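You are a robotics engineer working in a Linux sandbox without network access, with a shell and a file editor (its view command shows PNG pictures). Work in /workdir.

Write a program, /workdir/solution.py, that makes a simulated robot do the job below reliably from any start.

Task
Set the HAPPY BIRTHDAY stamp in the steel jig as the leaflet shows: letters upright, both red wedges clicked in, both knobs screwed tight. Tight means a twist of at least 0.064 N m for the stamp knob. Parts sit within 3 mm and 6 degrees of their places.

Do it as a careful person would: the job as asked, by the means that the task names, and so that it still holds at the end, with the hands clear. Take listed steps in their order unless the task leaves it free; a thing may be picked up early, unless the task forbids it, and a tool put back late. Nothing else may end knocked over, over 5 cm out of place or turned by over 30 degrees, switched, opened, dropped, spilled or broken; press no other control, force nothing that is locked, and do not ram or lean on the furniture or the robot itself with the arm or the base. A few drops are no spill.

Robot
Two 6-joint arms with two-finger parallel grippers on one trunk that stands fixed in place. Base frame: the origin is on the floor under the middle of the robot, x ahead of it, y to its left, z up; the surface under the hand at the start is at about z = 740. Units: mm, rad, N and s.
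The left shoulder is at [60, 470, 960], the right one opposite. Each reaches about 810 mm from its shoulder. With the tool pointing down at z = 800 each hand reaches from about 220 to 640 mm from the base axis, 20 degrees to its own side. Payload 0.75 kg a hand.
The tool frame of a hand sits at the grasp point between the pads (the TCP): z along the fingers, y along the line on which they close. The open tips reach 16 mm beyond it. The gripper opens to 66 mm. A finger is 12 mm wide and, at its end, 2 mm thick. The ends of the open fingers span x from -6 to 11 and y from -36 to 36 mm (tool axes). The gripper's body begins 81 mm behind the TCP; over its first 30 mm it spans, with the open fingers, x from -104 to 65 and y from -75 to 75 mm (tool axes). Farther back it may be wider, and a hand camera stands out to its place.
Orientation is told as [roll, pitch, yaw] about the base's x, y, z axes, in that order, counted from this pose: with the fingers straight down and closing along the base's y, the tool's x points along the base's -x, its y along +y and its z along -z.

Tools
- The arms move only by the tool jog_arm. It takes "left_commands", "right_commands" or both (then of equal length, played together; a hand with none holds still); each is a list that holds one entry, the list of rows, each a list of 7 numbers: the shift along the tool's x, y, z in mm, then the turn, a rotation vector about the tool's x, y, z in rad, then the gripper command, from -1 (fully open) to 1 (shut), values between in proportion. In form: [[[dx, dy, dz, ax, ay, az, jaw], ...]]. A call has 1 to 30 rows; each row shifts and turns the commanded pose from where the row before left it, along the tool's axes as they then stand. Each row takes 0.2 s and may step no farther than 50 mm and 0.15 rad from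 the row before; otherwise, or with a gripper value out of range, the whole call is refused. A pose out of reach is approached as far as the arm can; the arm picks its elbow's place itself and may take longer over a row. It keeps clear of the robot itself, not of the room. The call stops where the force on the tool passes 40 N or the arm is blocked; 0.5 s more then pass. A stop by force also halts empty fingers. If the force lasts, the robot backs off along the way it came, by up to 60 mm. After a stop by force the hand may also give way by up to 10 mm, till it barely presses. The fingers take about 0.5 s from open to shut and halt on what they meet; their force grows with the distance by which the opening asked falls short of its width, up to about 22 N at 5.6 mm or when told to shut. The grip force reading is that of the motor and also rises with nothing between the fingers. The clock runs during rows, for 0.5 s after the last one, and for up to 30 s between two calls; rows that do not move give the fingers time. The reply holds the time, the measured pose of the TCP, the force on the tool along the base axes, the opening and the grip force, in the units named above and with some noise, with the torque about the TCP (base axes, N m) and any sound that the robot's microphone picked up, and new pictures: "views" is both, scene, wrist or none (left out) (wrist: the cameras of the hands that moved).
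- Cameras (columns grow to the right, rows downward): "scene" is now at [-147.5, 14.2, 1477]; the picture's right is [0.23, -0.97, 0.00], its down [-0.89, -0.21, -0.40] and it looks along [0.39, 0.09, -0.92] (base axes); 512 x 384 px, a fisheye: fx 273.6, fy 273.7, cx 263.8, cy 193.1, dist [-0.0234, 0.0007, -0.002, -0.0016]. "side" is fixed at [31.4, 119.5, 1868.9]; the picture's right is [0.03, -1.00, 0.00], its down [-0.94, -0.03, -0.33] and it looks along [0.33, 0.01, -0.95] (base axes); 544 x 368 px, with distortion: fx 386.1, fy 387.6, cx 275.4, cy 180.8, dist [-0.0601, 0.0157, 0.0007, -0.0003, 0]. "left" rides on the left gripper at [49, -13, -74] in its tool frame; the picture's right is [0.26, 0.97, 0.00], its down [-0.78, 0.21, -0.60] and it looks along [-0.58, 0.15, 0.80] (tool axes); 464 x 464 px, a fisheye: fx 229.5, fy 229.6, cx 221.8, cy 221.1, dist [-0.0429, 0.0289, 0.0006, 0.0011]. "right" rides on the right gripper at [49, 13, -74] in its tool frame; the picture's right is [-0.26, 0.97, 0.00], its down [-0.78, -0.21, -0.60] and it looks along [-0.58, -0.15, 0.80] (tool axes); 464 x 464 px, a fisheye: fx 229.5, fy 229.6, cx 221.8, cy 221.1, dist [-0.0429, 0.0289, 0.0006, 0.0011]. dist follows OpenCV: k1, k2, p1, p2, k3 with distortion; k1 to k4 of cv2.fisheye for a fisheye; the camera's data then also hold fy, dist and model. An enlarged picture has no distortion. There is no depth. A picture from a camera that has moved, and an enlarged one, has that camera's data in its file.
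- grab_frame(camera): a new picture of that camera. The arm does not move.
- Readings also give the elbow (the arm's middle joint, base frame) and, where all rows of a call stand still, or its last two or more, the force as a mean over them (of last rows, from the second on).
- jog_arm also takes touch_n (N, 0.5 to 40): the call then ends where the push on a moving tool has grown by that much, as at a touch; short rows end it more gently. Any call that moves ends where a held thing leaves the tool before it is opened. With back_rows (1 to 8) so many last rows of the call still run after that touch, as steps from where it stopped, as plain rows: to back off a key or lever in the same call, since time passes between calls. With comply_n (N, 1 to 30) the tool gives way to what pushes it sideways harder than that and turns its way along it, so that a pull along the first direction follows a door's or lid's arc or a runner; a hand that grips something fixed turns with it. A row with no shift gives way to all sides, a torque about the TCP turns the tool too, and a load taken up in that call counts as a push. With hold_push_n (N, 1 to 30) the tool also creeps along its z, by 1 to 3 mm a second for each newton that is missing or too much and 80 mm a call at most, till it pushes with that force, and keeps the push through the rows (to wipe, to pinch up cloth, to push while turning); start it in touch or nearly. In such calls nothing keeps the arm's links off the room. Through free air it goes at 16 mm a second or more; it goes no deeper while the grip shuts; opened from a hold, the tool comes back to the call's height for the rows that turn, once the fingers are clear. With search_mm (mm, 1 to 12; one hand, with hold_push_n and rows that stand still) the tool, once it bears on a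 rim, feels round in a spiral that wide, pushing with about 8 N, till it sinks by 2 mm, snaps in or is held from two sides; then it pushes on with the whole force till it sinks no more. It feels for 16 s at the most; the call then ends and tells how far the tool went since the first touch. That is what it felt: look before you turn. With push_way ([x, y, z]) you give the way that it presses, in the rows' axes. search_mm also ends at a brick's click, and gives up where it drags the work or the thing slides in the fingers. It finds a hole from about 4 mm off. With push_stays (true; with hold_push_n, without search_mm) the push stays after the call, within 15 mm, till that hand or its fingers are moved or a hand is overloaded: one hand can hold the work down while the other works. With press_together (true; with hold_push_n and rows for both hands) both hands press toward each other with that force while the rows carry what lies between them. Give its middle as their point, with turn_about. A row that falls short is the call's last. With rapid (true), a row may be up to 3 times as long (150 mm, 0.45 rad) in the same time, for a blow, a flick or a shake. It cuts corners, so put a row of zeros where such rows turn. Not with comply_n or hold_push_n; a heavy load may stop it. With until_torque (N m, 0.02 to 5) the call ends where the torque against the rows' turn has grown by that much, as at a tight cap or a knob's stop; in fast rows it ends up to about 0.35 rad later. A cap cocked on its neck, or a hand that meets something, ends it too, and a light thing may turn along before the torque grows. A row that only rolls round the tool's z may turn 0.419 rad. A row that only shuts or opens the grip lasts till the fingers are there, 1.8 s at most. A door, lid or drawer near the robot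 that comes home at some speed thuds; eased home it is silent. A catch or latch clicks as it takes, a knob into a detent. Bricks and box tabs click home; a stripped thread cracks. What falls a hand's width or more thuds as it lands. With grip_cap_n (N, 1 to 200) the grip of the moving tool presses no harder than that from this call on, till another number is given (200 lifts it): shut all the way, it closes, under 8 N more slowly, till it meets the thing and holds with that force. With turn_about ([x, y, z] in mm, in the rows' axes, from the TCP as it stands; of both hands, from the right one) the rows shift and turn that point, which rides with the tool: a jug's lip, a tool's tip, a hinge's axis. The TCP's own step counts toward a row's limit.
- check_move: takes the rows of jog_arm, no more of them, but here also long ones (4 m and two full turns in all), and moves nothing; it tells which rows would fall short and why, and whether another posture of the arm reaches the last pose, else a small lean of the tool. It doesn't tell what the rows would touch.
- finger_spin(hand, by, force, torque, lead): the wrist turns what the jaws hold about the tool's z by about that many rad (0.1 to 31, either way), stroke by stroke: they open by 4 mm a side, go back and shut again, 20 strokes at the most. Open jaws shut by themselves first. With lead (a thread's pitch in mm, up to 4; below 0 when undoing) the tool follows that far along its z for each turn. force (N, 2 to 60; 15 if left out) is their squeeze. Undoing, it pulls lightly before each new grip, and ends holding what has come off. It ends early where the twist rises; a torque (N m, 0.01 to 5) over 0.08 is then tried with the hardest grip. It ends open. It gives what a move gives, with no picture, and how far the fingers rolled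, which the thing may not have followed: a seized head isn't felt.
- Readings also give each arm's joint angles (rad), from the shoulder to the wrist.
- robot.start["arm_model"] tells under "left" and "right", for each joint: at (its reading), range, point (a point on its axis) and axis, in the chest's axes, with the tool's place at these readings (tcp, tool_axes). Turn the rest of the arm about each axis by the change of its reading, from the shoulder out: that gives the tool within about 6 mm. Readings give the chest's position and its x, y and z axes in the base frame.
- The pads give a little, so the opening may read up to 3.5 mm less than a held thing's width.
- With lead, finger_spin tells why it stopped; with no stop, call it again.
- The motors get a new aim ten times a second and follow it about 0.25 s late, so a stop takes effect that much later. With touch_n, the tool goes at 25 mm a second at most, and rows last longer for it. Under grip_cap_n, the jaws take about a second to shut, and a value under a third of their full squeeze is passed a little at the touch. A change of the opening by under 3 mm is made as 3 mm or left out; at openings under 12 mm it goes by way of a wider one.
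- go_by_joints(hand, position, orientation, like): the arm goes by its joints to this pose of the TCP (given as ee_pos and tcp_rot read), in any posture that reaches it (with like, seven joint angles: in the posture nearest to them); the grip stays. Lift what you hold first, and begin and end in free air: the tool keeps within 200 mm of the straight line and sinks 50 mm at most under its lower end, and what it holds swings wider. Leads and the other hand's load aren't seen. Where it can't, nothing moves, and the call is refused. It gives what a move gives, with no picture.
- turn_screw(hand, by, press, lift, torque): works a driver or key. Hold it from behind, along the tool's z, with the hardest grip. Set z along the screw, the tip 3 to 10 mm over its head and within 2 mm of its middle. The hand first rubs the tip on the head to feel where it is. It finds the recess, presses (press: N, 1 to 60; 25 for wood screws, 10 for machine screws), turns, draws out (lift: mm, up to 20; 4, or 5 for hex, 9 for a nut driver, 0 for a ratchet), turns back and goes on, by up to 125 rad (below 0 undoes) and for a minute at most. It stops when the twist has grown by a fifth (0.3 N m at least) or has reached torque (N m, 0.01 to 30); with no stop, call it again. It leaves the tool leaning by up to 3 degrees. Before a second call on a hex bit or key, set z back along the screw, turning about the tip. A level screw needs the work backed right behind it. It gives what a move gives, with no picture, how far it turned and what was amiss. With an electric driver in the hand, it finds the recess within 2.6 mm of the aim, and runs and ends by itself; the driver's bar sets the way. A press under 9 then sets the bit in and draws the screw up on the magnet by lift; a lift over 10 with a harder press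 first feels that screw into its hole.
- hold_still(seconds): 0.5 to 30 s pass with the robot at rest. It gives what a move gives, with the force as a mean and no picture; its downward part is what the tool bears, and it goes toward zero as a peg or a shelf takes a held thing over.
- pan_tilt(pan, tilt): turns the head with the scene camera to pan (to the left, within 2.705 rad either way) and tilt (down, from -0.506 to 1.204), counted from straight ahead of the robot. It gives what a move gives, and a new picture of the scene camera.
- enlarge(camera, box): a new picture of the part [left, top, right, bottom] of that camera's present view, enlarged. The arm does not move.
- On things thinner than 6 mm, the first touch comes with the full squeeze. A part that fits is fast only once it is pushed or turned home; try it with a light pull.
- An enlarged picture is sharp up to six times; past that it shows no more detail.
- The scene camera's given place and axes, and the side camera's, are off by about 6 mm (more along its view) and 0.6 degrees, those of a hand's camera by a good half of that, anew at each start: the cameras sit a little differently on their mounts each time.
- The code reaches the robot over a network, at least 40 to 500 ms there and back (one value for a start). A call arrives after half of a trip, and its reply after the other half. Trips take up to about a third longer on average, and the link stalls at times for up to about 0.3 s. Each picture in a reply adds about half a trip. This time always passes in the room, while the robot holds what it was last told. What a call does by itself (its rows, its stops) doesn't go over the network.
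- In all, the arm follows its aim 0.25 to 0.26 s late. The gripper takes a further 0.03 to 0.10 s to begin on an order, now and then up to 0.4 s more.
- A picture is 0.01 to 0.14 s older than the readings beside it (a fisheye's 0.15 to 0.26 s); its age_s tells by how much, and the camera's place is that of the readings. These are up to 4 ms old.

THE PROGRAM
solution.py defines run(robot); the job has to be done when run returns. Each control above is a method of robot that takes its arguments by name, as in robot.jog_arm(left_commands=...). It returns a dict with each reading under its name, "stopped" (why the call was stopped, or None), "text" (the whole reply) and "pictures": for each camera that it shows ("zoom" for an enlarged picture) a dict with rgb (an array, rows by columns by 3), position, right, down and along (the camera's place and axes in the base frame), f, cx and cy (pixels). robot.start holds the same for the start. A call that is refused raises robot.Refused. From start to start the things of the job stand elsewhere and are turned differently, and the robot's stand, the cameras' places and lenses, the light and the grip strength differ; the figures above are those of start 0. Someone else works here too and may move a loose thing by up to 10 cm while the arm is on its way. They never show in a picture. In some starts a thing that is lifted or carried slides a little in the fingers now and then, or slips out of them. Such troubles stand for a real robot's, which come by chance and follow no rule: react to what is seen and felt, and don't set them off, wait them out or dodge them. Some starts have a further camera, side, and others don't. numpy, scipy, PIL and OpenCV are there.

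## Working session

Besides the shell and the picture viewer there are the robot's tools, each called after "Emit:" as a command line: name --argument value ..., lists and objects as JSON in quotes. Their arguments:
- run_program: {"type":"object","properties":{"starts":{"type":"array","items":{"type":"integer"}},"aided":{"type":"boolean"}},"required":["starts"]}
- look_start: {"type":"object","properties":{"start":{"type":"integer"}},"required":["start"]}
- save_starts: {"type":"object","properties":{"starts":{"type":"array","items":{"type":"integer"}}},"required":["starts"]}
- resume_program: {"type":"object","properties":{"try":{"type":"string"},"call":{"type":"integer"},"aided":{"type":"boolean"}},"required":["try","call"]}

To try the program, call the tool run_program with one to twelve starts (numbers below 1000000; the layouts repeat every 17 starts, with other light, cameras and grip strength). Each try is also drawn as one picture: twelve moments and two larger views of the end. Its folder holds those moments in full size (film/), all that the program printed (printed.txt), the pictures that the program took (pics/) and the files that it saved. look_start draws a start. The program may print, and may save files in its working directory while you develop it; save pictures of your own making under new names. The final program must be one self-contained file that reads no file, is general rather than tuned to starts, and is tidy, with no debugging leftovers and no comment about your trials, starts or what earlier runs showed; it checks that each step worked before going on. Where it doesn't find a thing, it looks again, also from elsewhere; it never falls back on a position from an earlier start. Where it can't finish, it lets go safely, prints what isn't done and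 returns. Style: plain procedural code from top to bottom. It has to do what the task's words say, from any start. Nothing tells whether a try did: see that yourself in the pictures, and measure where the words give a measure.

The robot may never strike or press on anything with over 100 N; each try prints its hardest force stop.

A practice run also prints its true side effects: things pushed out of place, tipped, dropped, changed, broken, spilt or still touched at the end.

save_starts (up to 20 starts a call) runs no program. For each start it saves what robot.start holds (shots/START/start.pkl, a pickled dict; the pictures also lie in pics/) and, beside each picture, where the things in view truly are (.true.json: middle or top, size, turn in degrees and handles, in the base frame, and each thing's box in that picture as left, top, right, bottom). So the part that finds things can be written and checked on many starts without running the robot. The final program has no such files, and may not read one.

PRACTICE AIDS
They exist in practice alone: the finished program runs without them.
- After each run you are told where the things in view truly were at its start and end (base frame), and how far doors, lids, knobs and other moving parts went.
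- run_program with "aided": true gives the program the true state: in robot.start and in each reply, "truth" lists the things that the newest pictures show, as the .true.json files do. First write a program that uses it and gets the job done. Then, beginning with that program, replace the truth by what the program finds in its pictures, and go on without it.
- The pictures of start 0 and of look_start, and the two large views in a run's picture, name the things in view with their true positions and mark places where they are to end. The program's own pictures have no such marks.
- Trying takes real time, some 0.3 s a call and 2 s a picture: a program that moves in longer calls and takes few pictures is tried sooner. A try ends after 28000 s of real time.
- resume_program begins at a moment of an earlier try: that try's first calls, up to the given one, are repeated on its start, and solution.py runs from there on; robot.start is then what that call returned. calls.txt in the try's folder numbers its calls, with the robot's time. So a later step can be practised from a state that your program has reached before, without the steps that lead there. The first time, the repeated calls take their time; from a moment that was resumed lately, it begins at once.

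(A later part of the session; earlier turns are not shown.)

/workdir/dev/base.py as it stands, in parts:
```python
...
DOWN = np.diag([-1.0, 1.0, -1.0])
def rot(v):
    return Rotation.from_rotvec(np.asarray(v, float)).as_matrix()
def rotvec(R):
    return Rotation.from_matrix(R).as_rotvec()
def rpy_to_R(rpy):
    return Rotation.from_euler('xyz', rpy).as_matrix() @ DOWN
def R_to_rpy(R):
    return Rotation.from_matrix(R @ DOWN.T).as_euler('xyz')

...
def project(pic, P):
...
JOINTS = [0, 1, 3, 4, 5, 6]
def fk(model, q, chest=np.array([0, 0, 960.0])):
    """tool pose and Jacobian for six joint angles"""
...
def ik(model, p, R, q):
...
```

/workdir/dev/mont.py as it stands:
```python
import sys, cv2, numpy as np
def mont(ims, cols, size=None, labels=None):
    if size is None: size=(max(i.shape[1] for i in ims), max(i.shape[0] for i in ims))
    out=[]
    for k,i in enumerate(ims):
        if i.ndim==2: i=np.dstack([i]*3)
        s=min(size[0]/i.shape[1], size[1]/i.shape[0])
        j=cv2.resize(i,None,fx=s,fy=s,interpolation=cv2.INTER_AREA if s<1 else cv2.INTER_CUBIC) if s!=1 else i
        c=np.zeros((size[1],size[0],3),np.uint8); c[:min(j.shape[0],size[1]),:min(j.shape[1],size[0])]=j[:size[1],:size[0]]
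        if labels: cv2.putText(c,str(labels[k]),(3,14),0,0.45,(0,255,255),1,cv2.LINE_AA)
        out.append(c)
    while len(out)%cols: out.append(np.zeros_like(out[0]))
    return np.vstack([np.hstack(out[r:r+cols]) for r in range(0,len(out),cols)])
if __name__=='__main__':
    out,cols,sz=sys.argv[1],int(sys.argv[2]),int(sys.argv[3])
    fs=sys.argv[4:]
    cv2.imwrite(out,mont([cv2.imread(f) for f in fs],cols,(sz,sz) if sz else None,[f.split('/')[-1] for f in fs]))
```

```bash
cd /workdir && cat > dev/rig.py <<'EOF'

LOG = []
def pose(r, h):
    return np.array(r[h + '_ee_pos'], float), rpy_to_R(r[h + '_tcp_rot'])
def qof(r, h):
    return np.array(r[h + '_joint angles'])[JOINTS]
def tilt_R(az, tilt, roll=0.0):
    """fingers lean toward azimuth az by tilt (deg), rolled about tool z"""
    return rot([0, 0, np.radians(az)]) @ rot([0, -np.radians(tilt), 0]) @ DOWN @ rot([0, 0, np.radians(roll)])

class Rig:
    def __init__(s, robot):
        s.robot = robot
        s.cmd = {h: pose(robot.start, h) for h in ('left', 'right')}
        s.jaw = {'left': -1, 'right': -1}
        s.model = robot.start['arm_model']
        s.last = robot.start
    def go(s, h, p, R, still=1, step=30, quiet=False, **kw):
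        p0, R0 = s.cmd[h]
        p = np.array(p, float)
        w = rotvec(R0.T @ R)
        n = max(1, int(np.ceil(1.5*max(np.linalg.norm(p - p0)/step, np.linalg.norm(w)/0.14))))
        u = np.linspace(0, 1, n + 1); u = u*u*(3 - 2*u)
        rows = []
        Rk = R0
        for d in np.diff(u):
            rows.append([*(Rk.T @ (p - p0)*d), *(w*d), s.jaw[h]])
            Rk = Rk @ rot(w*d)
        rows += [[0]*6 + [s.jaw[h]]]*still
        for i in range(0, len(rows), 30):
            r = s.robot.jog_arm(**{h + '_commands': [[[float(v) for v in row] for row in rows[i:i + 30]]]}, **kw)
            if 'time_s' not in r['text'].split('\n')[0] and not quiet: print('!!', r['text'].split('\n')[0])
        s.cmd[h] = (p, R)
        pm, Rm = pose(r, h)
        if not quiet: print(h, 'cmd', p.round(1), 'err', (pm - p).round(1), np.degrees(rotvec(Rm @ R.T)).round(2), 'F', r[h + '_ft_force'], r['stopped'], r['time_s'])
        r.pop('truth', None)
        LOG.append(('go', h, p, R, r)); s.last = r
        return r
    def snap(s, cam, box=None, tag=None):
        r = s.robot.grab_frame(camera=cam) if box is None else s.robot.enlarge(camera=cam, box=[int(round(b)) for b in box])
        LOG.append(('pic', cam, tag, r, s.last))
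        return r['pictures'][cam if box is None else 'zoom']
    def zoom_at(s, cam, pic, P, half, tag=None):
        u, v = project(pic, P)
        H, W = pic['rgb'].shape[:2]
        u = np.clip(u, half, W - half); v = np.clip(v, half, H - half)
        return s.snap(cam, [u - half, v - half, u + half, v + half], tag)
EOF
cat > dev/explore2.py <<'EOF'

def run(robot):
    np.set_printoptions(suppress=True, linewidth=200)
    g = Rig(robot)
    h = 'right'; m = g.model[h]
    r = g.go(h, [400, -250, 880], tilt_R(30, 20))
    q0, _ = ik(m, *g.cmd[h], qof(r, h))
    for a in [*range(0, 60, 6), *range(60, -60, -6), *range(-60, 1, 6)]:
        q = q0 + a*1e-3*np.array([1, 1, -1, 1, 1, 1])
        p, R, _ = fk(m, q)
        r = g.go(h, p, R, quiet=True)
        qm, _ = ik(m, *pose(r, h), qof(r, h))
        print(a, ((qm - q0)*1000).round(1), ((qof(r, h) - q)*1000).round(0), r[h + '_ft_force'])
    p, R = np.array([380, -330, 900.]), tilt_R(10, 10)
    r = robot.go_by_joints(hand=h, position=p.tolist(), orientation=R_to_rpy(R).tolist())
    print(r['text'])
    g.cmd[h] = (p, R)
    g.go(h, p, R)
    g.go(h, p + [0, 0, -30], R)
    g.go(h, p, R)
    # views of the right gripper from the scene camera and the left hand
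    g.go(h, [330, -60, 950], tilt_R(90, 0))
    sc = g.snap('scene')
    g.zoom_at('scene', sc, [330, -60, 1030], 70, 'grip')
    sd = g.snap('side')
    g.zoom_at('side', sd, [330, -60, 1030], 70, 'grip')
    g.go('left', [330, 330, 1020], tilt_R(-90, 45))
    for roll in (0, 45, 90, 135, 180):
        g.go(h, [330, -60, 950], tilt_R(90, 0, roll))
        pic = g.snap('left')
        g.zoom_at('left', pic, [330, -60, 1040], 85, 'grip')
    pickle.dump(LOG, open('log.pkl', 'wb'))
EOF
cat dev/base.py dev/rig.py dev/explore2.py > solution.py
```

```text
(no output)
```

Emit:
run_program --starts '[0]'

```text
start 0: the program ran to its end; ended at 78 s after 67 calls; force stops 0; side effects: none; picture: runs/004_start0/film.png
truly, at the start (base frame, mm): stamp frame middle [587.0, -183.0, 754.0], turned -84.0 degrees; flower stamp middle [552.0, 87.0, 758.0], turned 15.0 degrees; letter h stamp middle [320.0, -451.0, 758.0], turned -106.0 degrees; letter a stamp middle [310.0, -364.0, 758.0], turned -36.0 degrees; letter p stamp middle [341.0, -79.0, 758.0], turned -2.0 degrees; letter p stamp middle [457.0, 260.0, 758.0], turned -176.0 degrees; letter y stamp middle [511.0, 238.0, 758.0], turned -146.0 degrees; flower stamp middle [476.0, -264.0, 758.0], turned 123.0 degrees; letter b stamp middle [419.0, -237.0, 758.0], turned 132.0 degrees; letter i stamp middle [612.0, 127.0, 758.0], turned 81.0 degrees; letter r stamp middle [651.0, 182.0, 758.0], turned -177.0 degrees; letter t stamp middle [404.0, 212.0, 758.0], turned 139.0 degrees; letter h stamp middle [390.0, 154.0, 758.0], turned -175.0 degrees; letter d stamp middle [642.0, 353.0, 758.0], turned 180.0 degrees; letter a stamp middle [535.0, -1.0, 758.0], turned -170.0 degrees; letter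 y stamp middle [608.0, 50.0, 758.0], turned 114.0 degrees
truly, at the end (base frame, mm): stamp frame middle [587.0, -183.0, 754.0], turned -84.0 degrees; flower stamp middle [552.0, 87.0, 758.0], turned 15.0 degrees; letter h stamp middle [320.0, -451.0, 758.0], turned -106.0 degrees; letter a stamp middle [310.0, -364.0, 758.0], turned -36.0 degrees; letter p stamp middle [341.0, -79.0, 758.0], turned -2.0 degrees; letter p stamp middle [457.0, 260.0, 758.0], turned -176.0 degrees; letter y stamp middle [511.0, 238.0, 758.0], turned -146.0 degrees; flower stamp middle [476.0, -264.0, 758.0], turned 123.0 degrees; letter b stamp middle [419.0, -237.0, 758.0], turned 132.0 degrees; letter i stamp middle [612.0, 127.0, 758.0], turned 81.0 degrees; letter r stamp middle [651.0, 182.0, 758.0], turned -177.0 degrees; letter t stamp middle [404.0, 212.0, 758.0], turned 139.0 degrees; letter h stamp middle [390.0, 154.0, 758.0], turned -175.0 degrees; letter d stamp middle [642.0, 353.0, 758.0], turned 180.0 degrees; letter a stamp middle [535.0, -1.0, 758.0], turned -170.0 degrees; letter y stamp middle [608.0, 50.0, 758.0], turned 114.0 degrees
-43.9 -49.1] [-1.  6.  4.  2.  3. -3.] [-3.7, -1.8, -4.0]
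-42 [-42.1 -41.7  44.8 -34.1 -38.7 -49.9] [ -2.  -0.   3.  10.   2. -12.] [-5.1, -2.1, -2.2]
-36 [-38.4 -43.1  40.2 -32.  -36.3 -39.1] [-3. -6.  4.  1.  0.  1.] [-6.3, -4.2, -1.2]
-30 [-31.4 -41.1  36.3 -32.3 -33.  -30.6] [ -2. -12.   7.  -2.  -3.  -3.] [-6.7, -4.9, -0.5]
-24 [-25.6 -35.8  30.9 -29.1 -24.6 -18.9] [ -2. -11.   6.  -6.   0.   5.] [-6.2, -5.0, -0.3]
-18 [-16.  -32.8  27.4 -29.8 -21.8  -9.5] [  0. -15.  10. -10.  -4.   6.] [-7.5, -6.0, -0.1]
-12 [-12.6 -23.6  17.8 -18.2 -14.6  -8. ] [ -1. -11.   5.  -6.  -1.   5.] [-5.9, -4.2, 0.9]
-6 [ -8.1 -17.5   9.8  -8.4  -5.9  -7.6] [ -1. -12.   4.  -5.   1.   1.] [-7.8, -5.4, -0.5]
0 [ -1.3 -10.1   3.1  -0.4   2.1  -8. ] [ -2. -11.   3.  -2.   2.  -5.] [-7.2, -5.4, -0.3]
time_s: 49.5
left_ee_pos: [381.4, 635.1, 963.5]
left_tcp_rot: [-0.017, 0.032, 0.002]
left_ft_force: [1.1, 1.9, 0.0]
left_moment: [-0.09, 0.09, 0.04]
left_width: 66.1
left_grasp_force: 0.0
left_joint angles: [-0.475, 0.079, 0.0, 1.801, 0.002, 1.299, -0.475]
left_elbow: [134.1, 508.0, 1254.1]
right_ee_pos: [379.2, -328.6, 888.9]
right_tcp_rot: [-0.007, -0.15, 0.183]
right_ft_force: [9.6, 4.5, -4.7]
right_moment: [0.11, -0.23, 0.0]
right_width: 66.1
right_grasp_force: 0.1
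right_joint angles: [0.443, 0.047, 0.0, 2.129, -0.061, 0.824, 0.298]
right_elbow: [127.1, -438.1, 1257.0]
chest position: [-0.1, -0.0, 960.1]
chest axes: [[1.0, 0.0, 0.0], [0.0, 1.0, 0.0], [0.0, 0.0, 1.0]]
head pan, tilt: [0.234, 1.161]
right cmd [ 380. -330.  900.] err [ -1.4  -0.3 -10.7] [-0.79  1.52  0.23] F [8.3, 5.3, -3.6] None 50.6
right cmd [ 380. -330.  870.] err [-0.1  0.4  1.1] [-0.06  0.31  0.2 ] F [0.8, 1.1, 4.4] None 51.9
right cmd [ 380. -330.  900.] err [ -4.7  -2.7 -14. ] [-1.05  2.05  0.04] F [0.3, 0.7, -7.7] None 53.2
right cmd [330. -60. 950.] err [-0.3 -2.3 -5.8] [-0.63  0.4  -0.11] F [-8.4, -12.6, -2.0] None 57.2
left cmd [ 330.  330. 1020.] err [-0.5  2.6 -1.6] [ 1.   -0.29  0.27] F [-5.8, 0.8, -1.0] None 63.1
right cmd [330. -60. 950.] err [-0.3 -1.8 -6.1] [-0.63  0.4  -0.11] F [-3.3, -5.5, -0.1] None 64.2
right cmd [330. -60. 950.] err [-0.4 -1.4 -5.9] [-0.65  0.32  0.21] F [-6.1, -9.7, -1.2] None 67.5
right cmd [330. -60. 950.] err [-0.4 -1.4 -6.1] [-0.69  0.4   0.12] F [0.4, 0.0, 1.9] None 70.7
right cmd [330. -60. 950.] err [-1.1 -1.8 -7.6] [-0.93  0.53  0.19] F [-5.4, -8.3, -2.3] None 74.2
right cmd [330. -60. 950.] err [-1.4 -1.3 -8. ] [-0.92  0.51  0.39] F [-5.3, -8.2, -1.9] None 77.6
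```

```bash
cd /workdir; head -43 runs/004_start0/printed.txt; ls runs/004_start0/pics/*zoom.png; python3 dev/mont.py pics/a.png 4 400 runs/004_start0/pics/*_zoom.png
```

```text
right cmd [ 400. -250.  880.] err [2.  0.1 6.5] [ 0.16 -0.5  -0.42] F [1.2, 0.0, 5.0] None 2.9
0 [ -0.3 -10.8  -8.6  -7.5  12.9  11.7] [  0. -11.  -9.  -9.  13.  14.] [-0.2, -0.5, 4.7]
6 [ 3.3 -3.2 -8.5 -0.1 11.7 14.8] [ -3. -10.  -3.  -6.   7.   8.] [-4.5, -2.6, 2.2]
12 [  8.8   0.4 -10.    6.1  16.3  15.8] [ -4. -12.   3.  -5.   2.   4.] [-7.1, -4.8, 0.1]
18 [ 13.8   8.1 -15.7  12.8  20.8  18.8] [-4. -9.  2. -4.  3. -1.] [-6.8, -6.0, -0.2]
24 [ 21.4  12.6 -20.6  21.   27.6  21.3] [ -3. -12.   3.  -5.   4.  -3.] [-7.3, -6.0, -0.3]
30 [ 31.   16.8 -23.9  21.6  29.1  41.3] [  1. -13.   7.  -8.  -2.  10.] [-7.6, -5.5, 0.3]
36 [ 32.2  23.6 -30.3  32.4  36.8  38.6] [ -5. -13.   6.  -3.  -1.   2.] [-6.7, -5.5, 0.0]
42 [ 39.9  31.9 -36.5  39.   43.   40.9] [ -4. -11.   5.  -4.   2.  -2.] [-7.7, -6.4, 0.3]
48 [ 47.4  35.6 -38.8  40.   41.9  51.1] [ -1. -13.  10.  -8.  -4.   3.] [-7.8, -5.9, -0.5]
54 [ 53.9  40.3 -48.   46.5  54.5  57.2] [  0. -14.   5.  -7.   1.   0.] [-6.5, -4.6, 0.3]
60 [ 59.5  50.8 -55.9  54.1  57.9  59.6] [-1. -9.  4. -6. -2. -1.] [-7.8, -5.9, 0.5]
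54 [ 59.4  51.2 -56.9  45.8  59.5  59.6] [ 5. -3. -4. -9.  6.  5.] [-0.9, -0.5, 1.9]
48 [ 51.9  50.4 -52.8  47.9  49.3  50.3] [ 4.  3. -6. -3.  3.  4.] [5.1, 5.1, 0.7]
42 [ 47.3  50.6 -49.5  35.   51.3  51.7] [ 5.  9. -7. -7.  7.  9.] [6.5, 4.7, -1.4]
36 [ 39.5  50.1 -42.   32.8  40.7  46. ] [ 2. 15. -8. -3.  6.  9.] [7.4, 5.9, -1.5]
30 [ 29.7  50.5 -38.2  35.6  41.1  23.9] [-1. 21. -7.  5. 11. -6.] [8.5, 7.1, -3.0]
24 [ 26.1  45.6 -34.8  26.6  38.4  26.8] [ 2. 21. -9.  2. 13.  2.] [8.8, 6.2, -2.8]
18 [ 23.   41.7 -29.3  10.5  31.   28.3] [  4.  24. -10.  -8.  10.  10.] [9.1, 6.8, -3.2]
12 [ 15.7  33.5 -18.4   1.2  17.9  26.2] [ 3. 21. -7. -9.  6. 11.] [9.1, 6.1, -3.0]
6 [ 10.   27.7 -15.4  -0.3  15.8  13.3] [ 2. 22. -8. -5.  8.  4.] [9.1, 6.7, -2.8]
0 [  3.7  24.1 -11.5  -4.6  12.8   5.4] [  3.  24. -11.  -6.  11.   7.] [9.8, 6.9, -2.8]
-6 [ -1.3  15.5  -4.3 -12.3   8.5   8. ] [  4.  22. -10.  -5.  13.  11.] [9.7, 7.4, -3.2]
-12 [ -8.   12.7  -0.5 -11.8   2.3  -9.1] [  3.  24. -12.   1.  14.   3.] [9.4, 6.4, -3.0]
-18 [-11.7   3.1  10.8 -24.7  -8.   -6.2] [ 5. 21. -8. -5. 10.  9.] [9.6, 6.5, -3.1]
-24 [-20.3  -1.   13.9 -25.5 -12.2 -13.5] [  3.  24. -10.  -3.  11.  10.] [9.3, 6.0, -2.6]
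-30 [-28.2 -10.1  24.9 -31.7 -23.4 -25.7] [ 2. 21. -6. -2.  6.  4.] [9.7, 5.5, -3.0]
-36 [-34.2 -18.   29.2 -33.1 -25.4 -41.3] [ 3. 18. -6.  2. 10. -6.] [8.2, 6.4, -3.0]
-42 [-38.7 -21.7  33.3 -35.7 -32.  -43.8] [ 3. 21. -9.  7. 11. -3.] [9.4, 5.8, -3.4]
-48 [-46.1 -30.9  43.7 -38.3 -39.6 -49.2] [ 1. 18. -4. 11. 10. -3.] [8.8, 6.1, -2.6]
-54 [-52.8 -35.8  47.2 -48.6 -42.9 -57.5] [ 1. 19. -7.  5. 13. -4.] [8.8, 5.5, -3.5]
-60 [-57.7 -41.2  52.1 -51.2 -47.6 -59.4] [ 2. 18. -8.  9. 12.  2.] [9.5, 6.1, -2.4]
-54 [-54.4 -42.1  52.5 -57.9 -51.7 -50.2] [ 0. 12. -2. -4.  2.  3.] [6.5, 2.9, -2.1]
-48 [-49.  -41.6  51.6 -46.5 -43.9 -49.1] [-1.  6.  4.  2.  3. -3.] [-3.7, -1.8, -4.0]
-42 [-42.1 -41.7  44.8 -34.1 -38.7 -49.9] [ -2.  -0.   3.  10.   2. -12.] [-5.1, -2.1, -2.2]
-36 [-38.4 -43.1  40.2 -32.  -36.3 -39.1] [-3. -6.  4.  1.  0.  1.] [-6.3, -4.2, -1.2]
-30 [-31.4 -41.1  36.3 -32.3 -33.  -30.6] [ -2. -12.   7.  -2.  -3.  -3.] [-6.7, -4.9, -0.5]
-24 [-25.6 -35.8  30.9 -29.1 -24.6 -18.9] [ -2. -11.   6.  -6.   0.   5.] [-6.2, -5.0, -0.3]
-18 [-16.  -32.8  27.4 -29.8 -21.8  -9.5] [  0. -15.  10. -10.  -4.   6.] [-7.5, -6.0, -0.1]
-12 [-12.6 -23.6  17.8 -18.2 -14.6  -8. ] [ -1. -11.   5.  -6.  -1.   5.] [-5.9, -4.2, 0.9]
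-6 [ -8.1 -17.5   9.8  -8.4  -5.9  -7.6] [ -1. -12.   4.  -5.   1.   1.] [-7.8, -5.4, -0.5]
0 [ -1.3 -10.1   3.1  -0.4   2.1  -8. ] [ -2. -11.   3.  -2.   2.  -5.] [-7.2, -5.4, -0.3]
time_s: 49.5
runs/004_start0/pics/059_zoom.png
runs/004_start0/pics/061_zoom.png
runs/004_start0/pics/066_zoom.png
runs/004_start0/pics/069_zoom.png
runs/004_start0/pics/073_zoom.png
runs/004_start0/pics/076_zoom.png
runs/004_start0/pics/080_zoom.png
```

View /workdir/pics/a.png

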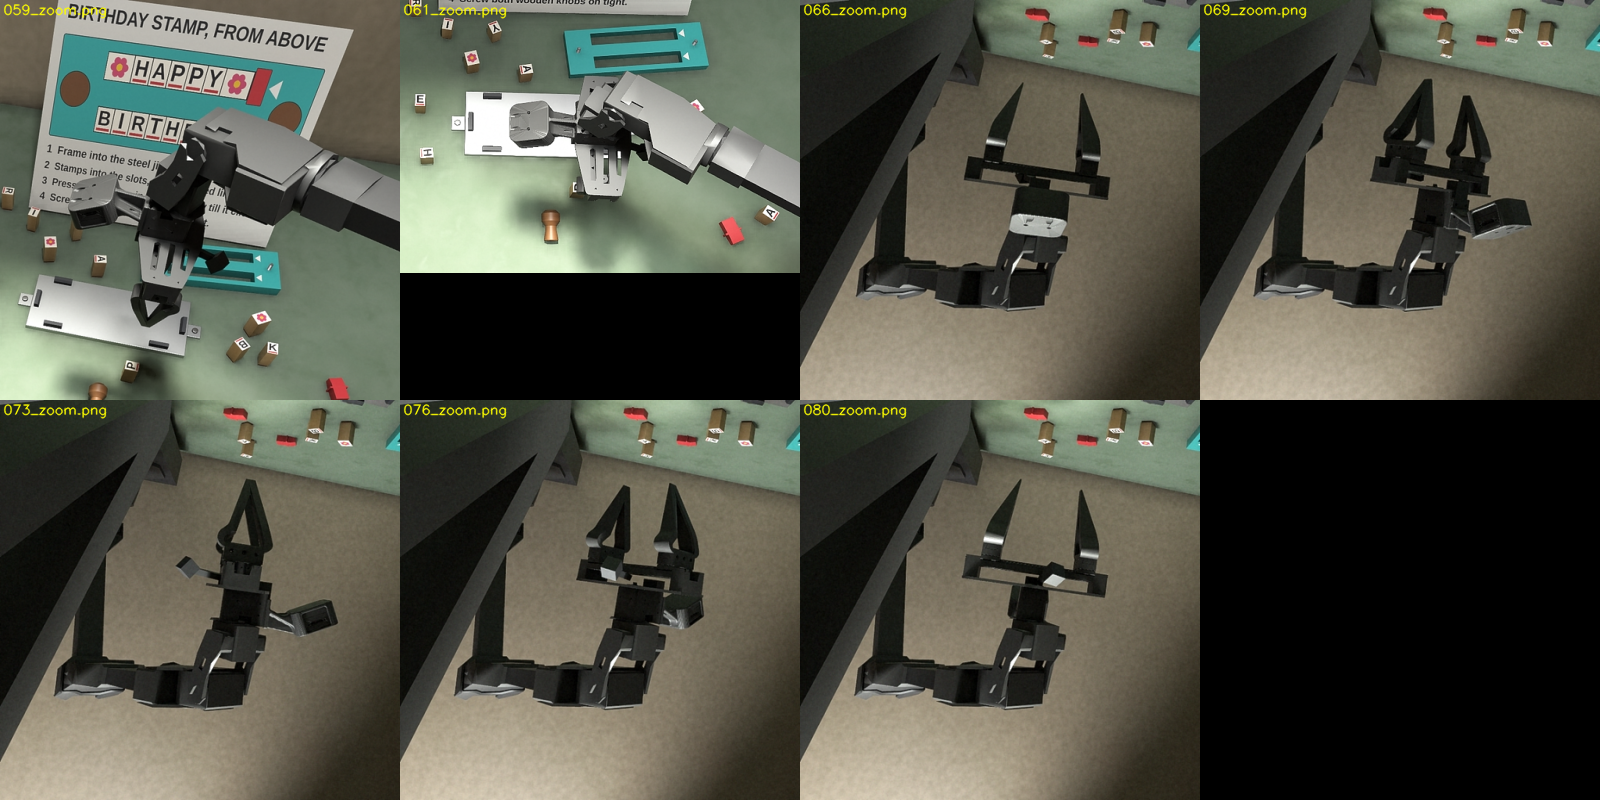

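```bash
cd /workdir && cat > dev/explore3.py <<'EOF'

def run(robot):
    np.set_printoptions(suppress=True, linewidth=200)
    g = Rig(robot)
    h = 'right'; m = g.model[h]
    def view(tag, P, az, tilt, back, half, roll=0, extra=()):
        R = tilt_R(az, tilt, roll)
        P = np.array(P, float)
        p = P - R[:, 2]*back
        q, e = ik(m, p, R, qof(g.last, h))
        print(tag, az, tilt, q.round(2), e)
        if e > 1 or q[2] < 0.45: print('skip'); return
        p0, R0 = g.cmd[h]
        g.go(h, p0 - R0[:, 2]*20 + [0, 0, max(0, 850 - p0[2])], R0, quiet=True)
        g.go(h, p - R[:, 2]*20 + [0, 0, max(0, 850 - p[2])], R)
        g.go(h, p, R)
        pic = g.snap(h, tag=tag)
        g.zoom_at(h, pic, P, half, tag)
        for X in extra: g.zoom_at(h, pic, X, half, tag)
    W = [388, -398, 745]
    view('w', W, 0, 0, 50, 50)
    view('w', W, -50, 40, 85, 40)
    view('w', W, 40, 40, 85, 40)
    view('w', W, -5, 40, 85, 40)
    view('w', W, 110, 35, 85, 40)
    view('f', [596, -255, 755], 10, 25, 60, 70)
    view('f', [596, -255, 755], 70, 35, 90, 70)
    view('f', [580, -120, 755], 35, 40, 90, 70)
    view('j', [449, -165, 745], 0, 10, 65, 70)
    view('j', [449, -165, 745], 80, 35, 90, 70)
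    K = [286, -42, 752]
    view('k', K, 0, 0, 55, 60)
    view('k', K, 10, 35, 85, 50)
    view('k', K, 90, 35, 85, 50)
    view('s', [341, -79, 765], 45, 20, 65, 55)
    p0, R0 = g.cmd[h]
    g.go(h, [330, -300, 950], DOWN)
    sd = g.snap('side')
    for P in ([587, -183, 750], [449, -36, 745], [340, -360, 745]):
        g.zoom_at('side', sd, P, 50, 'side')
    sc = g.snap('scene')
    for P in ([587, -183, 750], [449, -36, 745], [340, -360, 745]):
        g.zoom_at('scene', sc, P, 42, 'scene')
    pickle.dump(LOG, open('log.pkl', 'wb'))
EOF
cat dev/base.py dev/rig.py dev/explore3.py > solution.py
```

```text
(no output)
```

Emit:
run_program --starts '[0]'

```text
start 0: the program ran to its end; ended at 101 s after 79 calls; force stops 0; side effects: none; picture: runs/005_start0/film.png
truly, at the start (base frame, mm): stamp frame middle [587.0, -183.0, 754.0], turned -84.0 degrees; flower stamp middle [552.0, 87.0, 758.0], turned 15.0 degrees; letter h stamp middle [320.0, -451.0, 758.0], turned -106.0 degrees; letter a stamp middle [310.0, -364.0, 758.0], turned -36.0 degrees; letter p stamp middle [341.0, -79.0, 758.0], turned -2.0 degrees; letter p stamp middle [457.0, 260.0, 758.0], turned -176.0 degrees; letter y stamp middle [511.0, 238.0, 758.0], turned -146.0 degrees; flower stamp middle [476.0, -264.0, 758.0], turned 123.0 degrees; letter b stamp middle [419.0, -237.0, 758.0], turned 132.0 degrees; letter i stamp middle [612.0, 127.0, 758.0], turned 81.0 degrees; letter r stamp middle [651.0, 182.0, 758.0], turned -177.0 degrees; letter t stamp middle [404.0, 212.0, 758.0], turned 139.0 degrees; letter h stamp middle [390.0, 154.0, 758.0], turned -175.0 degrees; letter d stamp middle [642.0, 353.0, 758.0], turned 180.0 degrees; letter a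 stamp middle [535.0, -1.0, 758.0], turned -170.0 degrees; letter y stamp middle [608.0, 50.0, 758.0], turned 114.0 degrees
truly, at the end (base frame, mm): stamp frame middle [587.0, -183.0, 754.0], turned -84.0 degrees; flower stamp middle [552.0, 87.0, 758.0], turned 15.0 degrees; letter h stamp middle [320.0, -451.0, 758.0], turned -106.0 degrees; letter a stamp middle [310.0, -364.0, 758.0], turned -36.0 degrees; letter p stamp middle [341.0, -79.0, 758.0], turned -2.0 degrees; letter p stamp middle [457.0, 260.0, 758.0], turned -176.0 degrees; letter y stamp middle [511.0, 238.0, 758.0], turned -146.0 degrees; flower stamp middle [476.0, -264.0, 758.0], turned 123.0 degrees; letter b stamp middle [419.0, -237.0, 758.0], turned 132.0 degrees; letter i stamp middle [612.0, 127.0, 758.0], turned 81.0 degrees; letter r stamp middle [651.0, 182.0, 758.0], turned -177.0 degrees; letter t stamp middle [404.0, 212.0, 758.0], turned 139.0 degrees; letter h stamp middle [390.0, 154.0, 758.0], turned -175.0 degrees; letter d stamp middle [642.0, 353.0, 758.0], turned 180.0 degrees; letter a stamp middle [535.0, -1.0, 758.0], turned -170.0 degrees; letter y stamp middle [608.0, 50.0, 758.0], turned 114.0 degrees
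5.6 -325.    15.2] [  2.71  -2.71 -97.31] F [1.6, 0.4, 4.3] None 41.2
f 70 35 [ 0.12  0.67  1.49  0.76  0.84 -1.58] 5.830061153523071e-06
right cmd [ 574.4 -314.3  866.4] err [ -87.6 -266.5   -2.7] [  1.68  -1.31 -97.7 ] F [10.4, -1.2, -5.3] None 46.6
right cmd [ 578.3 -303.5  828.7] err [ -80.9 -281.7    9.9] [  2.71  -2.45 -97.59] F [-8.1, 2.3, 4.3] None 47.9
f 35 40 [ 0.58  0.59  1.71  0.11  0.15 -0.13] 1.3249846400956363e-05
right cmd [ 522.1 -160.6  865.3] err [ 122.3 -390.8   16. ] [  2.39  -2.5  -97.24] F [-14.6, -2.1, 0.9] None 52.5
right cmd [ 532.6 -153.2  823.9] err [ 119.9 -406.    16.1] [  2.14  -2.1  -97.52] F [-13.3, -0.1, 3.4] None 54.0
j 0 10 [ 0.73  0.58  1.61 -0.16  0.83  0.82] 0.0019959353779199773
right cmd [ 434.2 -165.   869.7] err [ 218.5 -296.5   15.4] [  2.17  -2.43 -97.27] F [-20.0, -2.3, -1.9] None 58.7
right cmd [ 437.7 -165.   809. ] err [ 219.5 -299.4   19.2] [  2.42  -2.63 -97.34] F [2.5, 0.8, 3.7] None 60.5
j 80 35 [ 0.37  0.45  1.95  0.97  0.63 -1.8 ] 0.0003004340478867107
right cmd [ 438.  -227.1  866.4] err [ 150.7 -231.    -2.5] [  0.63  -1.45 -97.83] F [11.9, 2.7, -5.1] None 66.9
right cmd [ 440.  -215.8  818.7] err [ 161.2 -246.7   15.1] [  2.04  -2.49 -97.66] F [-9.2, -0.2, 4.4] None 68.4
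k 0 0 [1.08 0.65 1.47 0.   1.02 1.08] 0.004880064970393505
right cmd [286. -42. 870.] err [ 412.  -353.3   14.4] [ -1.74 -21.35 -59.56] F [-17.4, -4.9, -1.0] None 73.0
right cmd [286. -42. 807.] err [ 421.1 -356.6   48.4] [ -1.66 -21.28 -59.74] F [-9.5, -2.0, 2.9] None 74.3
k 10 35 [ 1.41  0.49  1.87 -0.88  0.78  1.88] 1.067785791519782e-05
right cmd [226.7 -52.5 866.4] err [ 424.5 -290.1    5.2] [ -2.98 -20.17 -59.61] F [13.9, 7.1, -4.2] None 79.0
right cmd [238.  -50.5 821.6] err [ 431.5 -308.5   31. ] [ -1.9  -21.04 -59.84] F [-15.3, -5.0, 3.9] None 80.5
k 90 35 [ 0.86  0.36  2.11 -5.14  0.42  4.56] 0.004796805696855699
right cmd [ 286.  -102.2  866.4] err [ 345.6 -313.8   13. ] [ -2.61 -19.66 -59.52] F [2.1, 0.8, -6.2] None 86.8
right cmd [286.  -90.8 821.6] err [ 371.7 -327.2   40.9] [ -1.43 -21.17 -59.74] F [-10.2, 0.9, 3.4] None 88.2
s 45 20 [ 0.98  0.39  1.91 -0.14  0.5   0.31] 0.001200302214272142
right cmd [320.4 -99.6 868.8] err [ 331.6 -344.6   46.6] [ -1.5  -21.23 -59.73] F [-12.8, -3.6, 0.3] None 93.3
right cmd [325.3 -94.7 826.1] err [ 342.9 -358.5   51. ] [ -1.73 -20.87 -59.72] F [-12.0, -1.7, 3.5] None 94.8
right cmd [ 330. -300.  950.] err [ 135.9 -235.5    4.7] [ -1.79 -20.63 -59.72] F [11.4, 0.3, -2.0] None 98.6
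```

```bash
cd /workdir; head -24 runs/005_start0/printed.txt | cut -c1-220; ls runs/005_start0/pics/*zoom.png | xargs -n1 basename | tr '\n' ' '; python3 dev/mont.py pics/a.png 3 464 $(ls runs/005_start0/pics/*_zoom.png | head -5);  python3 dev/mont.py pics/b.png 3 512 $(ls runs/005_start0/pics/*_zoom.png | tail -6)
```

```text
w 0 0 [0.22 0.31 2.16 0.   0.68 0.21] 1.8602661953082134e-06
right cmd [ 388. -398.  870.] err [1.8 3.4 5.2] [ 0.23 -0.57 -0.23] F [0.9, 0.3, 5.2] None 4.3
right cmd [ 388. -398.  795.] err [2.5 2.2 4.7] [ 0.23 -0.57 -0.23] F [1.5, 0.6, 4.3] None 6.1
w -50 40 [ 0.79  0.33  2.31 -0.98  0.88  2.46] 0.0002770566208596392
right cmd [ 344.6 -346.3  865.3] err [-0.2 -0.4  2.8] [ 0.48 -0.12 -0.15] F [-4.2, -7.0, 1.9] None 11.7
right cmd [ 352.9 -356.1  810.1] err [3.4 2.9 5.8] [ 0.59 -0.71 -0.11] F [1.1, 2.6, 4.6] None 13.1
w 40 40 [-0.24  0.14  2.69 -4.47  0.56  3.62] 1.3273732463403576e-05
right cmd [ 336.3 -441.4  865.3] err [ 4.5 35.7 -0.9] [  0.16   0.4  -31.61] F [7.7, 6.4, -4.2] None 18.2
right cmd [ 346.1 -433.1  810.1] err [ 4.9 27.7  3.4] [ -0.04  -0.14 -31.48] F [-5.6, -2.8, 6.7] None 19.8
w -5 40 [ 0.54  0.1   2.77 -2.23  0.5   2.81] 1.815745008570957e-06
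right cmd [ 320.8 -392.1  865.3] err [31.  33.7  3.3] [  0.71  -0.14 -31.19] F [-5.6, -6.3, 1.4] None 24.6
right cmd [ 333.6 -393.2  810.1] err [32.4 31.1  5.7] [  0.83  -0.56 -31.37] F [0.2, 2.1, 4.9] None 26.1
w 110 35 [-0.21  0.47  1.93 -5.72  1.16  3.82] 1.2179967086467514e-05
right cmd [ 408.6 -454.6  866.4] err [-38.   54.5  -3.3] [  1.36  -2.28 -97.68] F [7.8, 4.9, -3.0] None 31.1
right cmd [ 404.7 -443.8  814.6] err [-22.9  46.    3.2] [  2.24  -2.57 -97.35] F [-6.2, -0.8, 6.6] None 32.7
f 10 25 [ 0.43  0.64  1.55 -0.21  0.54  0.41] 4.957015427715857e-06
right cmd [ 562.7 -260.9  868.1] err [ -22.5 -314.1   11.2] [  2.36  -2.48 -96.85] F [-13.1, 1.2, 0.8] None 39.7
right cmd [ 571.  -259.4  809.4] err [ -25.6 -325.    15.2] [  2.71  -2.71 -97.31] F [1.6, 0.4, 4.3] None 41.2
f 70 35 [ 0.12  0.67  1.49  0.76  0.84 -1.58] 5.830061153523071e-06
right cmd [ 574.4 -314.3  866.4] err [ -87.6 -266.5   -2.7] [  1.68  -1.31 -97.7 ] F [10.4, -1.2, -5.3] None 46.6
right cmd [ 578.3 -303.5  828.7] err [ -80.9 -281.7    9.9] [  2.71  -2.45 -97.59] F [-8.1, 2.3, 4.3] None 47.9
f 35 40 [ 0.58  0.59  1.71  0.11  0.15 -0.13] 1.3249846400956363e-05
right cmd [ 522.1 -160.6  865.3] err [ 122.3 -390.8   16. ] [  2.39  -2.5  -97.24] F [-14.6, -2.1, 0.9] None 52.5
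right cmd [ 532.6 -153.2  823.9] err [ 119.9 -406.    16.1] [  2.14  -2.1  -97.52] F [-13.3, -0.1, 3.4] None 54.0
006_zoom.png 012_zoom.png 018_zoom.png 024_zoom.png 030_zoom.png 036_zoom.png 042_zoom.png 048_zoom.png 054_zoom.png 060_zoom.png 066_zoom.png 072_zoom.png 078_zoom.png 084_zoom.png 088_zoom.png 089_zoom.png 090_zoom.png 092_zoom.png 093_zoom.png 094_zoom.png 
```

View /workdir/pics/a.png

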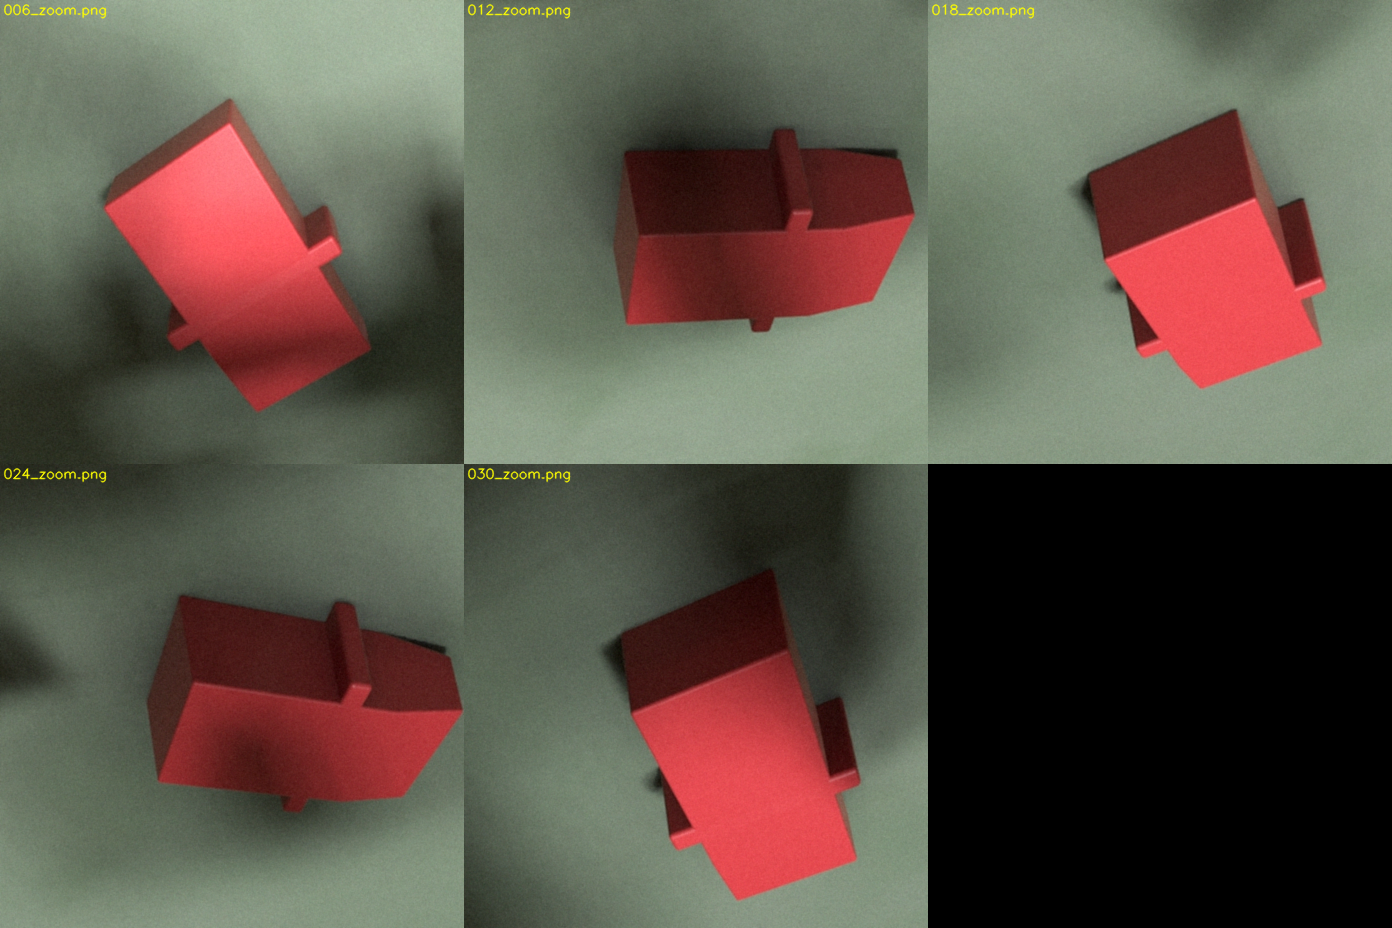

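View /workdir/pics/b.png

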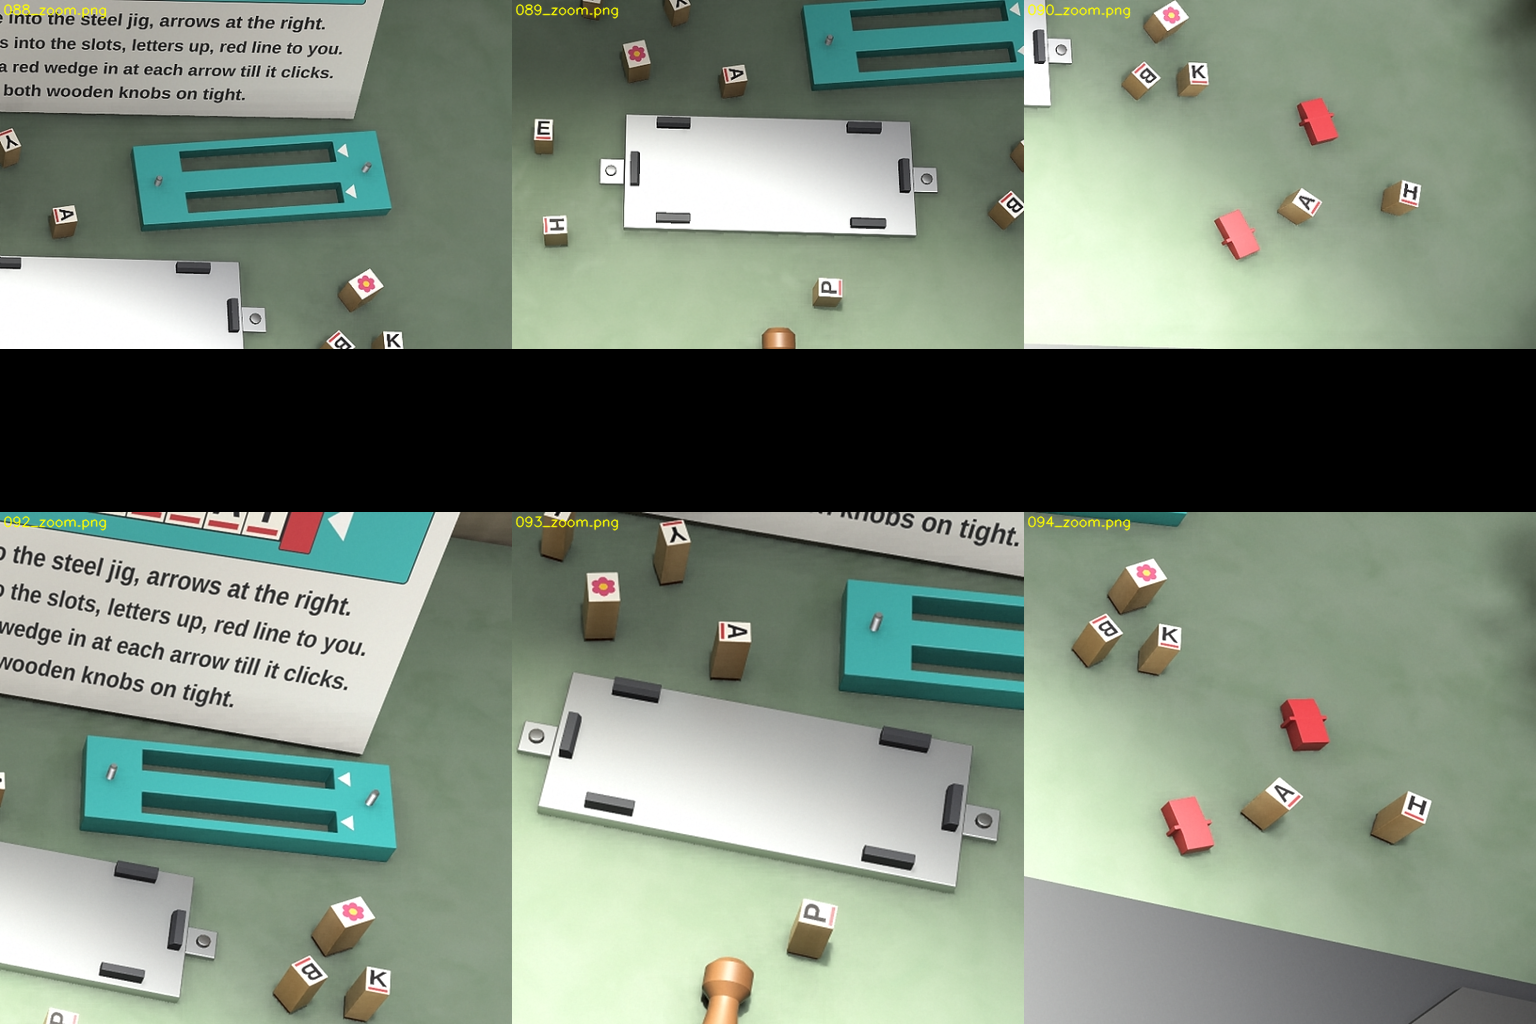

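```bash
cd /workdir && python3 - <<'EOF'
import sys; sys.path.insert(0,'dev')
from base import *
np.set_printoptions(suppress=True,linewidth=200,precision=4)
for s in (0,1,5):
  d=pickle.load(open(f'shots/{s}/start.pkl','rb'))
  for h in ('left','right'):
    m=d['arm_model'][h]
    p,R,J=fk(m,np.zeros(6))
    print(h,p,R.ravel(),J[3:].T.ravel().round(3))
    P=np.array(m['point']); print(np.linalg.norm(P[3]-P[1]),np.linalg.norm(P[5]-P[3]),np.linalg.norm(P[5]-m['tcp']), d['chest position'])
L=pickle.load(open('runs/005_start0/log.pkl','rb'))
for e in L:
    if e[0]=='go' and abs(e[2][0]-336.3)<.1: print(e[4]['text'])
L=pickle.load(open('runs/004_start0/log.pkl','rb'))
m=d['arm_model']['right']
A=[];B=[]
for e in L:
    if e[0]=='go' and e[1]=='right':
        r=e[4]; q,_=ik(m,np.array(r['right_ee_pos']),rpy_to_R(r['right_tcp_rot']),np.array(r['right_joint angles'])[JOINTS])
        qc,_=ik(m,e[2],e[3],q); J=fk(m,q)[2]; J[:3]/=1000
        A.append(J.T@np.r_[r['right_ft_force'],r['right_moment']]); B.append(q-qc)
A=np.array(A);B=np.array(B)*1000
for j in range(6):
    k=np.polyfit(A[:,j],B[:,j],1); print(j,k,np.std(B[:,j]-np.polyval(k,A[:,j])),np.std(B[:,j]),np.std(A[:,j]))
EOF
```

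```text
left [ 119.4715  470.0112 1759.8738] [ 1.      0.0008 -0.0007 -0.0008  1.      0.0001  0.0007 -0.0001  1.    ] [ 0.  0. -1.  0.  1.  0.  0.  1. -0. -0. -0. -1.  0.  1. -0. -0. -0. -1.]
305.8416256823129 300.05329526602435 199.82659983095343 [-0.1, -0.0, 960.1]
right [ 119.3743 -470.0103 1759.8252] [ 1.     -0.0009 -0.0008  0.0009  1.     -0.      0.0008  0.      1.    ] [ 0.  0.  1.  0.  1.  0.  0.  1. -0.  0.  0.  1. -0.  1. -0. -0. -0.  1.]
305.85452424314406 300.00856654435717 199.80813296760468 [-0.1, -0.0, 960.1]
left [ 119.3228  470.0093 1759.7508] [ 1.      0.0009 -0.0009 -0.0009  1.      0.0001  0.0009 -0.0001  1.    ] [ 0.  0. -1.  0.  1.  0.  0.  1. -0.  0. -0. -1.  0.  1. -0.  0. -0. -1.]
305.8608997567358 299.92487392678856 199.81886797797648 [-0.1, 0.2, 959.9]
right [ 119.4149 -469.979  1759.6603] [ 1.     -0.0009 -0.0007  0.0009  1.     -0.      0.0007  0.      1.    ] [ 0.  0.  1. -0.  1.  0. -0.  1.  0.  0.  0.  1. -0.  1. -0.  0. -0.  1.]
305.80778276557976 299.99143321101684 199.7111414017756 [-0.1, 0.2, 959.9]
left [ 119.4578  470.1338 1759.8219] [ 1.      0.001  -0.0007 -0.001   1.      0.0002  0.0007 -0.0002  1.    ] [ 0.  0. -1.  0.  1.  0.  0.  1. -0.  0. -0. -1.  0.  1. -0. -0. -0. -1.]
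305.84666092668067 299.99983333328703 199.82772580400348 [-0.1, -0.1, 960.0]
right [ 119.4662 -469.944  1759.726 ] [ 1.     -0.0007 -0.0008  0.0007  1.      0.0001  0.0008 -0.0001  1.    ] [ 0.  0.  1.  0.  1.  0.  0.  1. -0.  0.  0.  1.  0.  1. -0.  0.  0.  1.]
305.8617498151738 300.00393330754844 199.71484671901584 [-0.1, -0.1, 960.0]
time_s: 18.2
left_ee_pos: [381.8, 635.0, 964.0]
left_tcp_rot: [-0.019, 0.03, 0.002]
left_ft_force: [-1.1, -0.6, 1.0]
left_moment: [0.08, 0.01, -0.02]
left_width: 66.1
left_grasp_force: 0.0
left_joint angles: [-0.475, 0.079, 0.0, 1.801, 0.003, 1.299, -0.475]
left_elbow: [133.9, 508.0, 1253.8]
right_ee_pos: [340.8, -405.7, 864.4]
right_tcp_rot: [0.007, -0.693, 0.142]
right_ft_force: [7.7, 6.4, -4.2]
right_moment: [-0.05, -0.22, -0.14]
right_width: 66.1
right_grasp_force: 0.1
right_joint angles: [0.281, -0.223, 0.0, 2.765, -2.4, 0.122, 2.512]
right_elbow: [52.0, -472.0, 1265.9]
right hand out of reach, approached as far as the arm can: row 11 (row 11: the arm can't take that pose from this posture; short by 6.0 mm and 0.105 rad)
right joints allow a turn about the tool's z of: [0.524, -5.76]
chest position: [-0.1, -0.0, 960.1]
chest axes: [[1.0, 0.0, 0.0], [0.0, 1.0, 0.0], [0.0, 0.0, 1.0]]
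head pan, tilt: [0.234, 1.161]
time_s: 21.9
left_ee_pos: [381.8, 635.0, 964.0]
left_tcp_rot: [-0.019, 0.03, 0.004]
left_ft_force: [-0.3, 0.6, -0.2]
left_moment: [0.02, 0.02, -0.02]
left_width: 66.1
left_grasp_force: 0.2
left_joint angles: [-0.475, 0.079, 0.0, 1.799, 0.003, 1.299, -0.475]
left_elbow: [133.9, 508.0, 1253.8]
right_ee_pos: [339.8, -407.1, 864.0]
right_tcp_rot: [0.0, -0.693, 0.152]
right_ft_force: [4.8, 4.2, -3.7]
right_moment: [-0.1, -0.26, -0.08]
right_width: 66.1
right_grasp_force: 0.1
right_joint angles: [0.276, -0.225, 0.0, 2.768, -2.423, 0.119, 2.52]
right_elbow: [50.9, -472.0, 1266.0]
right joints allow a turn about the tool's z of: [0.524, -5.585]
chest position: [-0.1, -0.0, 960.1]
chest axes: [[1.0, 0.0, 0.0], [0.0, 1.0, 0.0], [0.0, 0.0, 1.0]]
head pan, tilt: [0.234, 1.161]
0 [4.9014 0.6712] 2.3355289542274806 2.6033178391422815 0.23463342864372622
1 [6.6642 3.0446] 13.994548358305956 14.73582031122059 0.6924893779501637
2 [ 2.3289 -1.0279] 3.021315563437571 7.081148342345961 2.7499171814661114
3 [14.9831 -2.3373] 4.7854066529462 5.002479187041911 0.09728462584828093
4 [-3.1377  4.6318] 3.819129344273621 5.895431182788008 1.4313273043815535
5 [42.5161  2.294 ] 5.35068600562834 5.925831763612449 0.0598994551007891
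```

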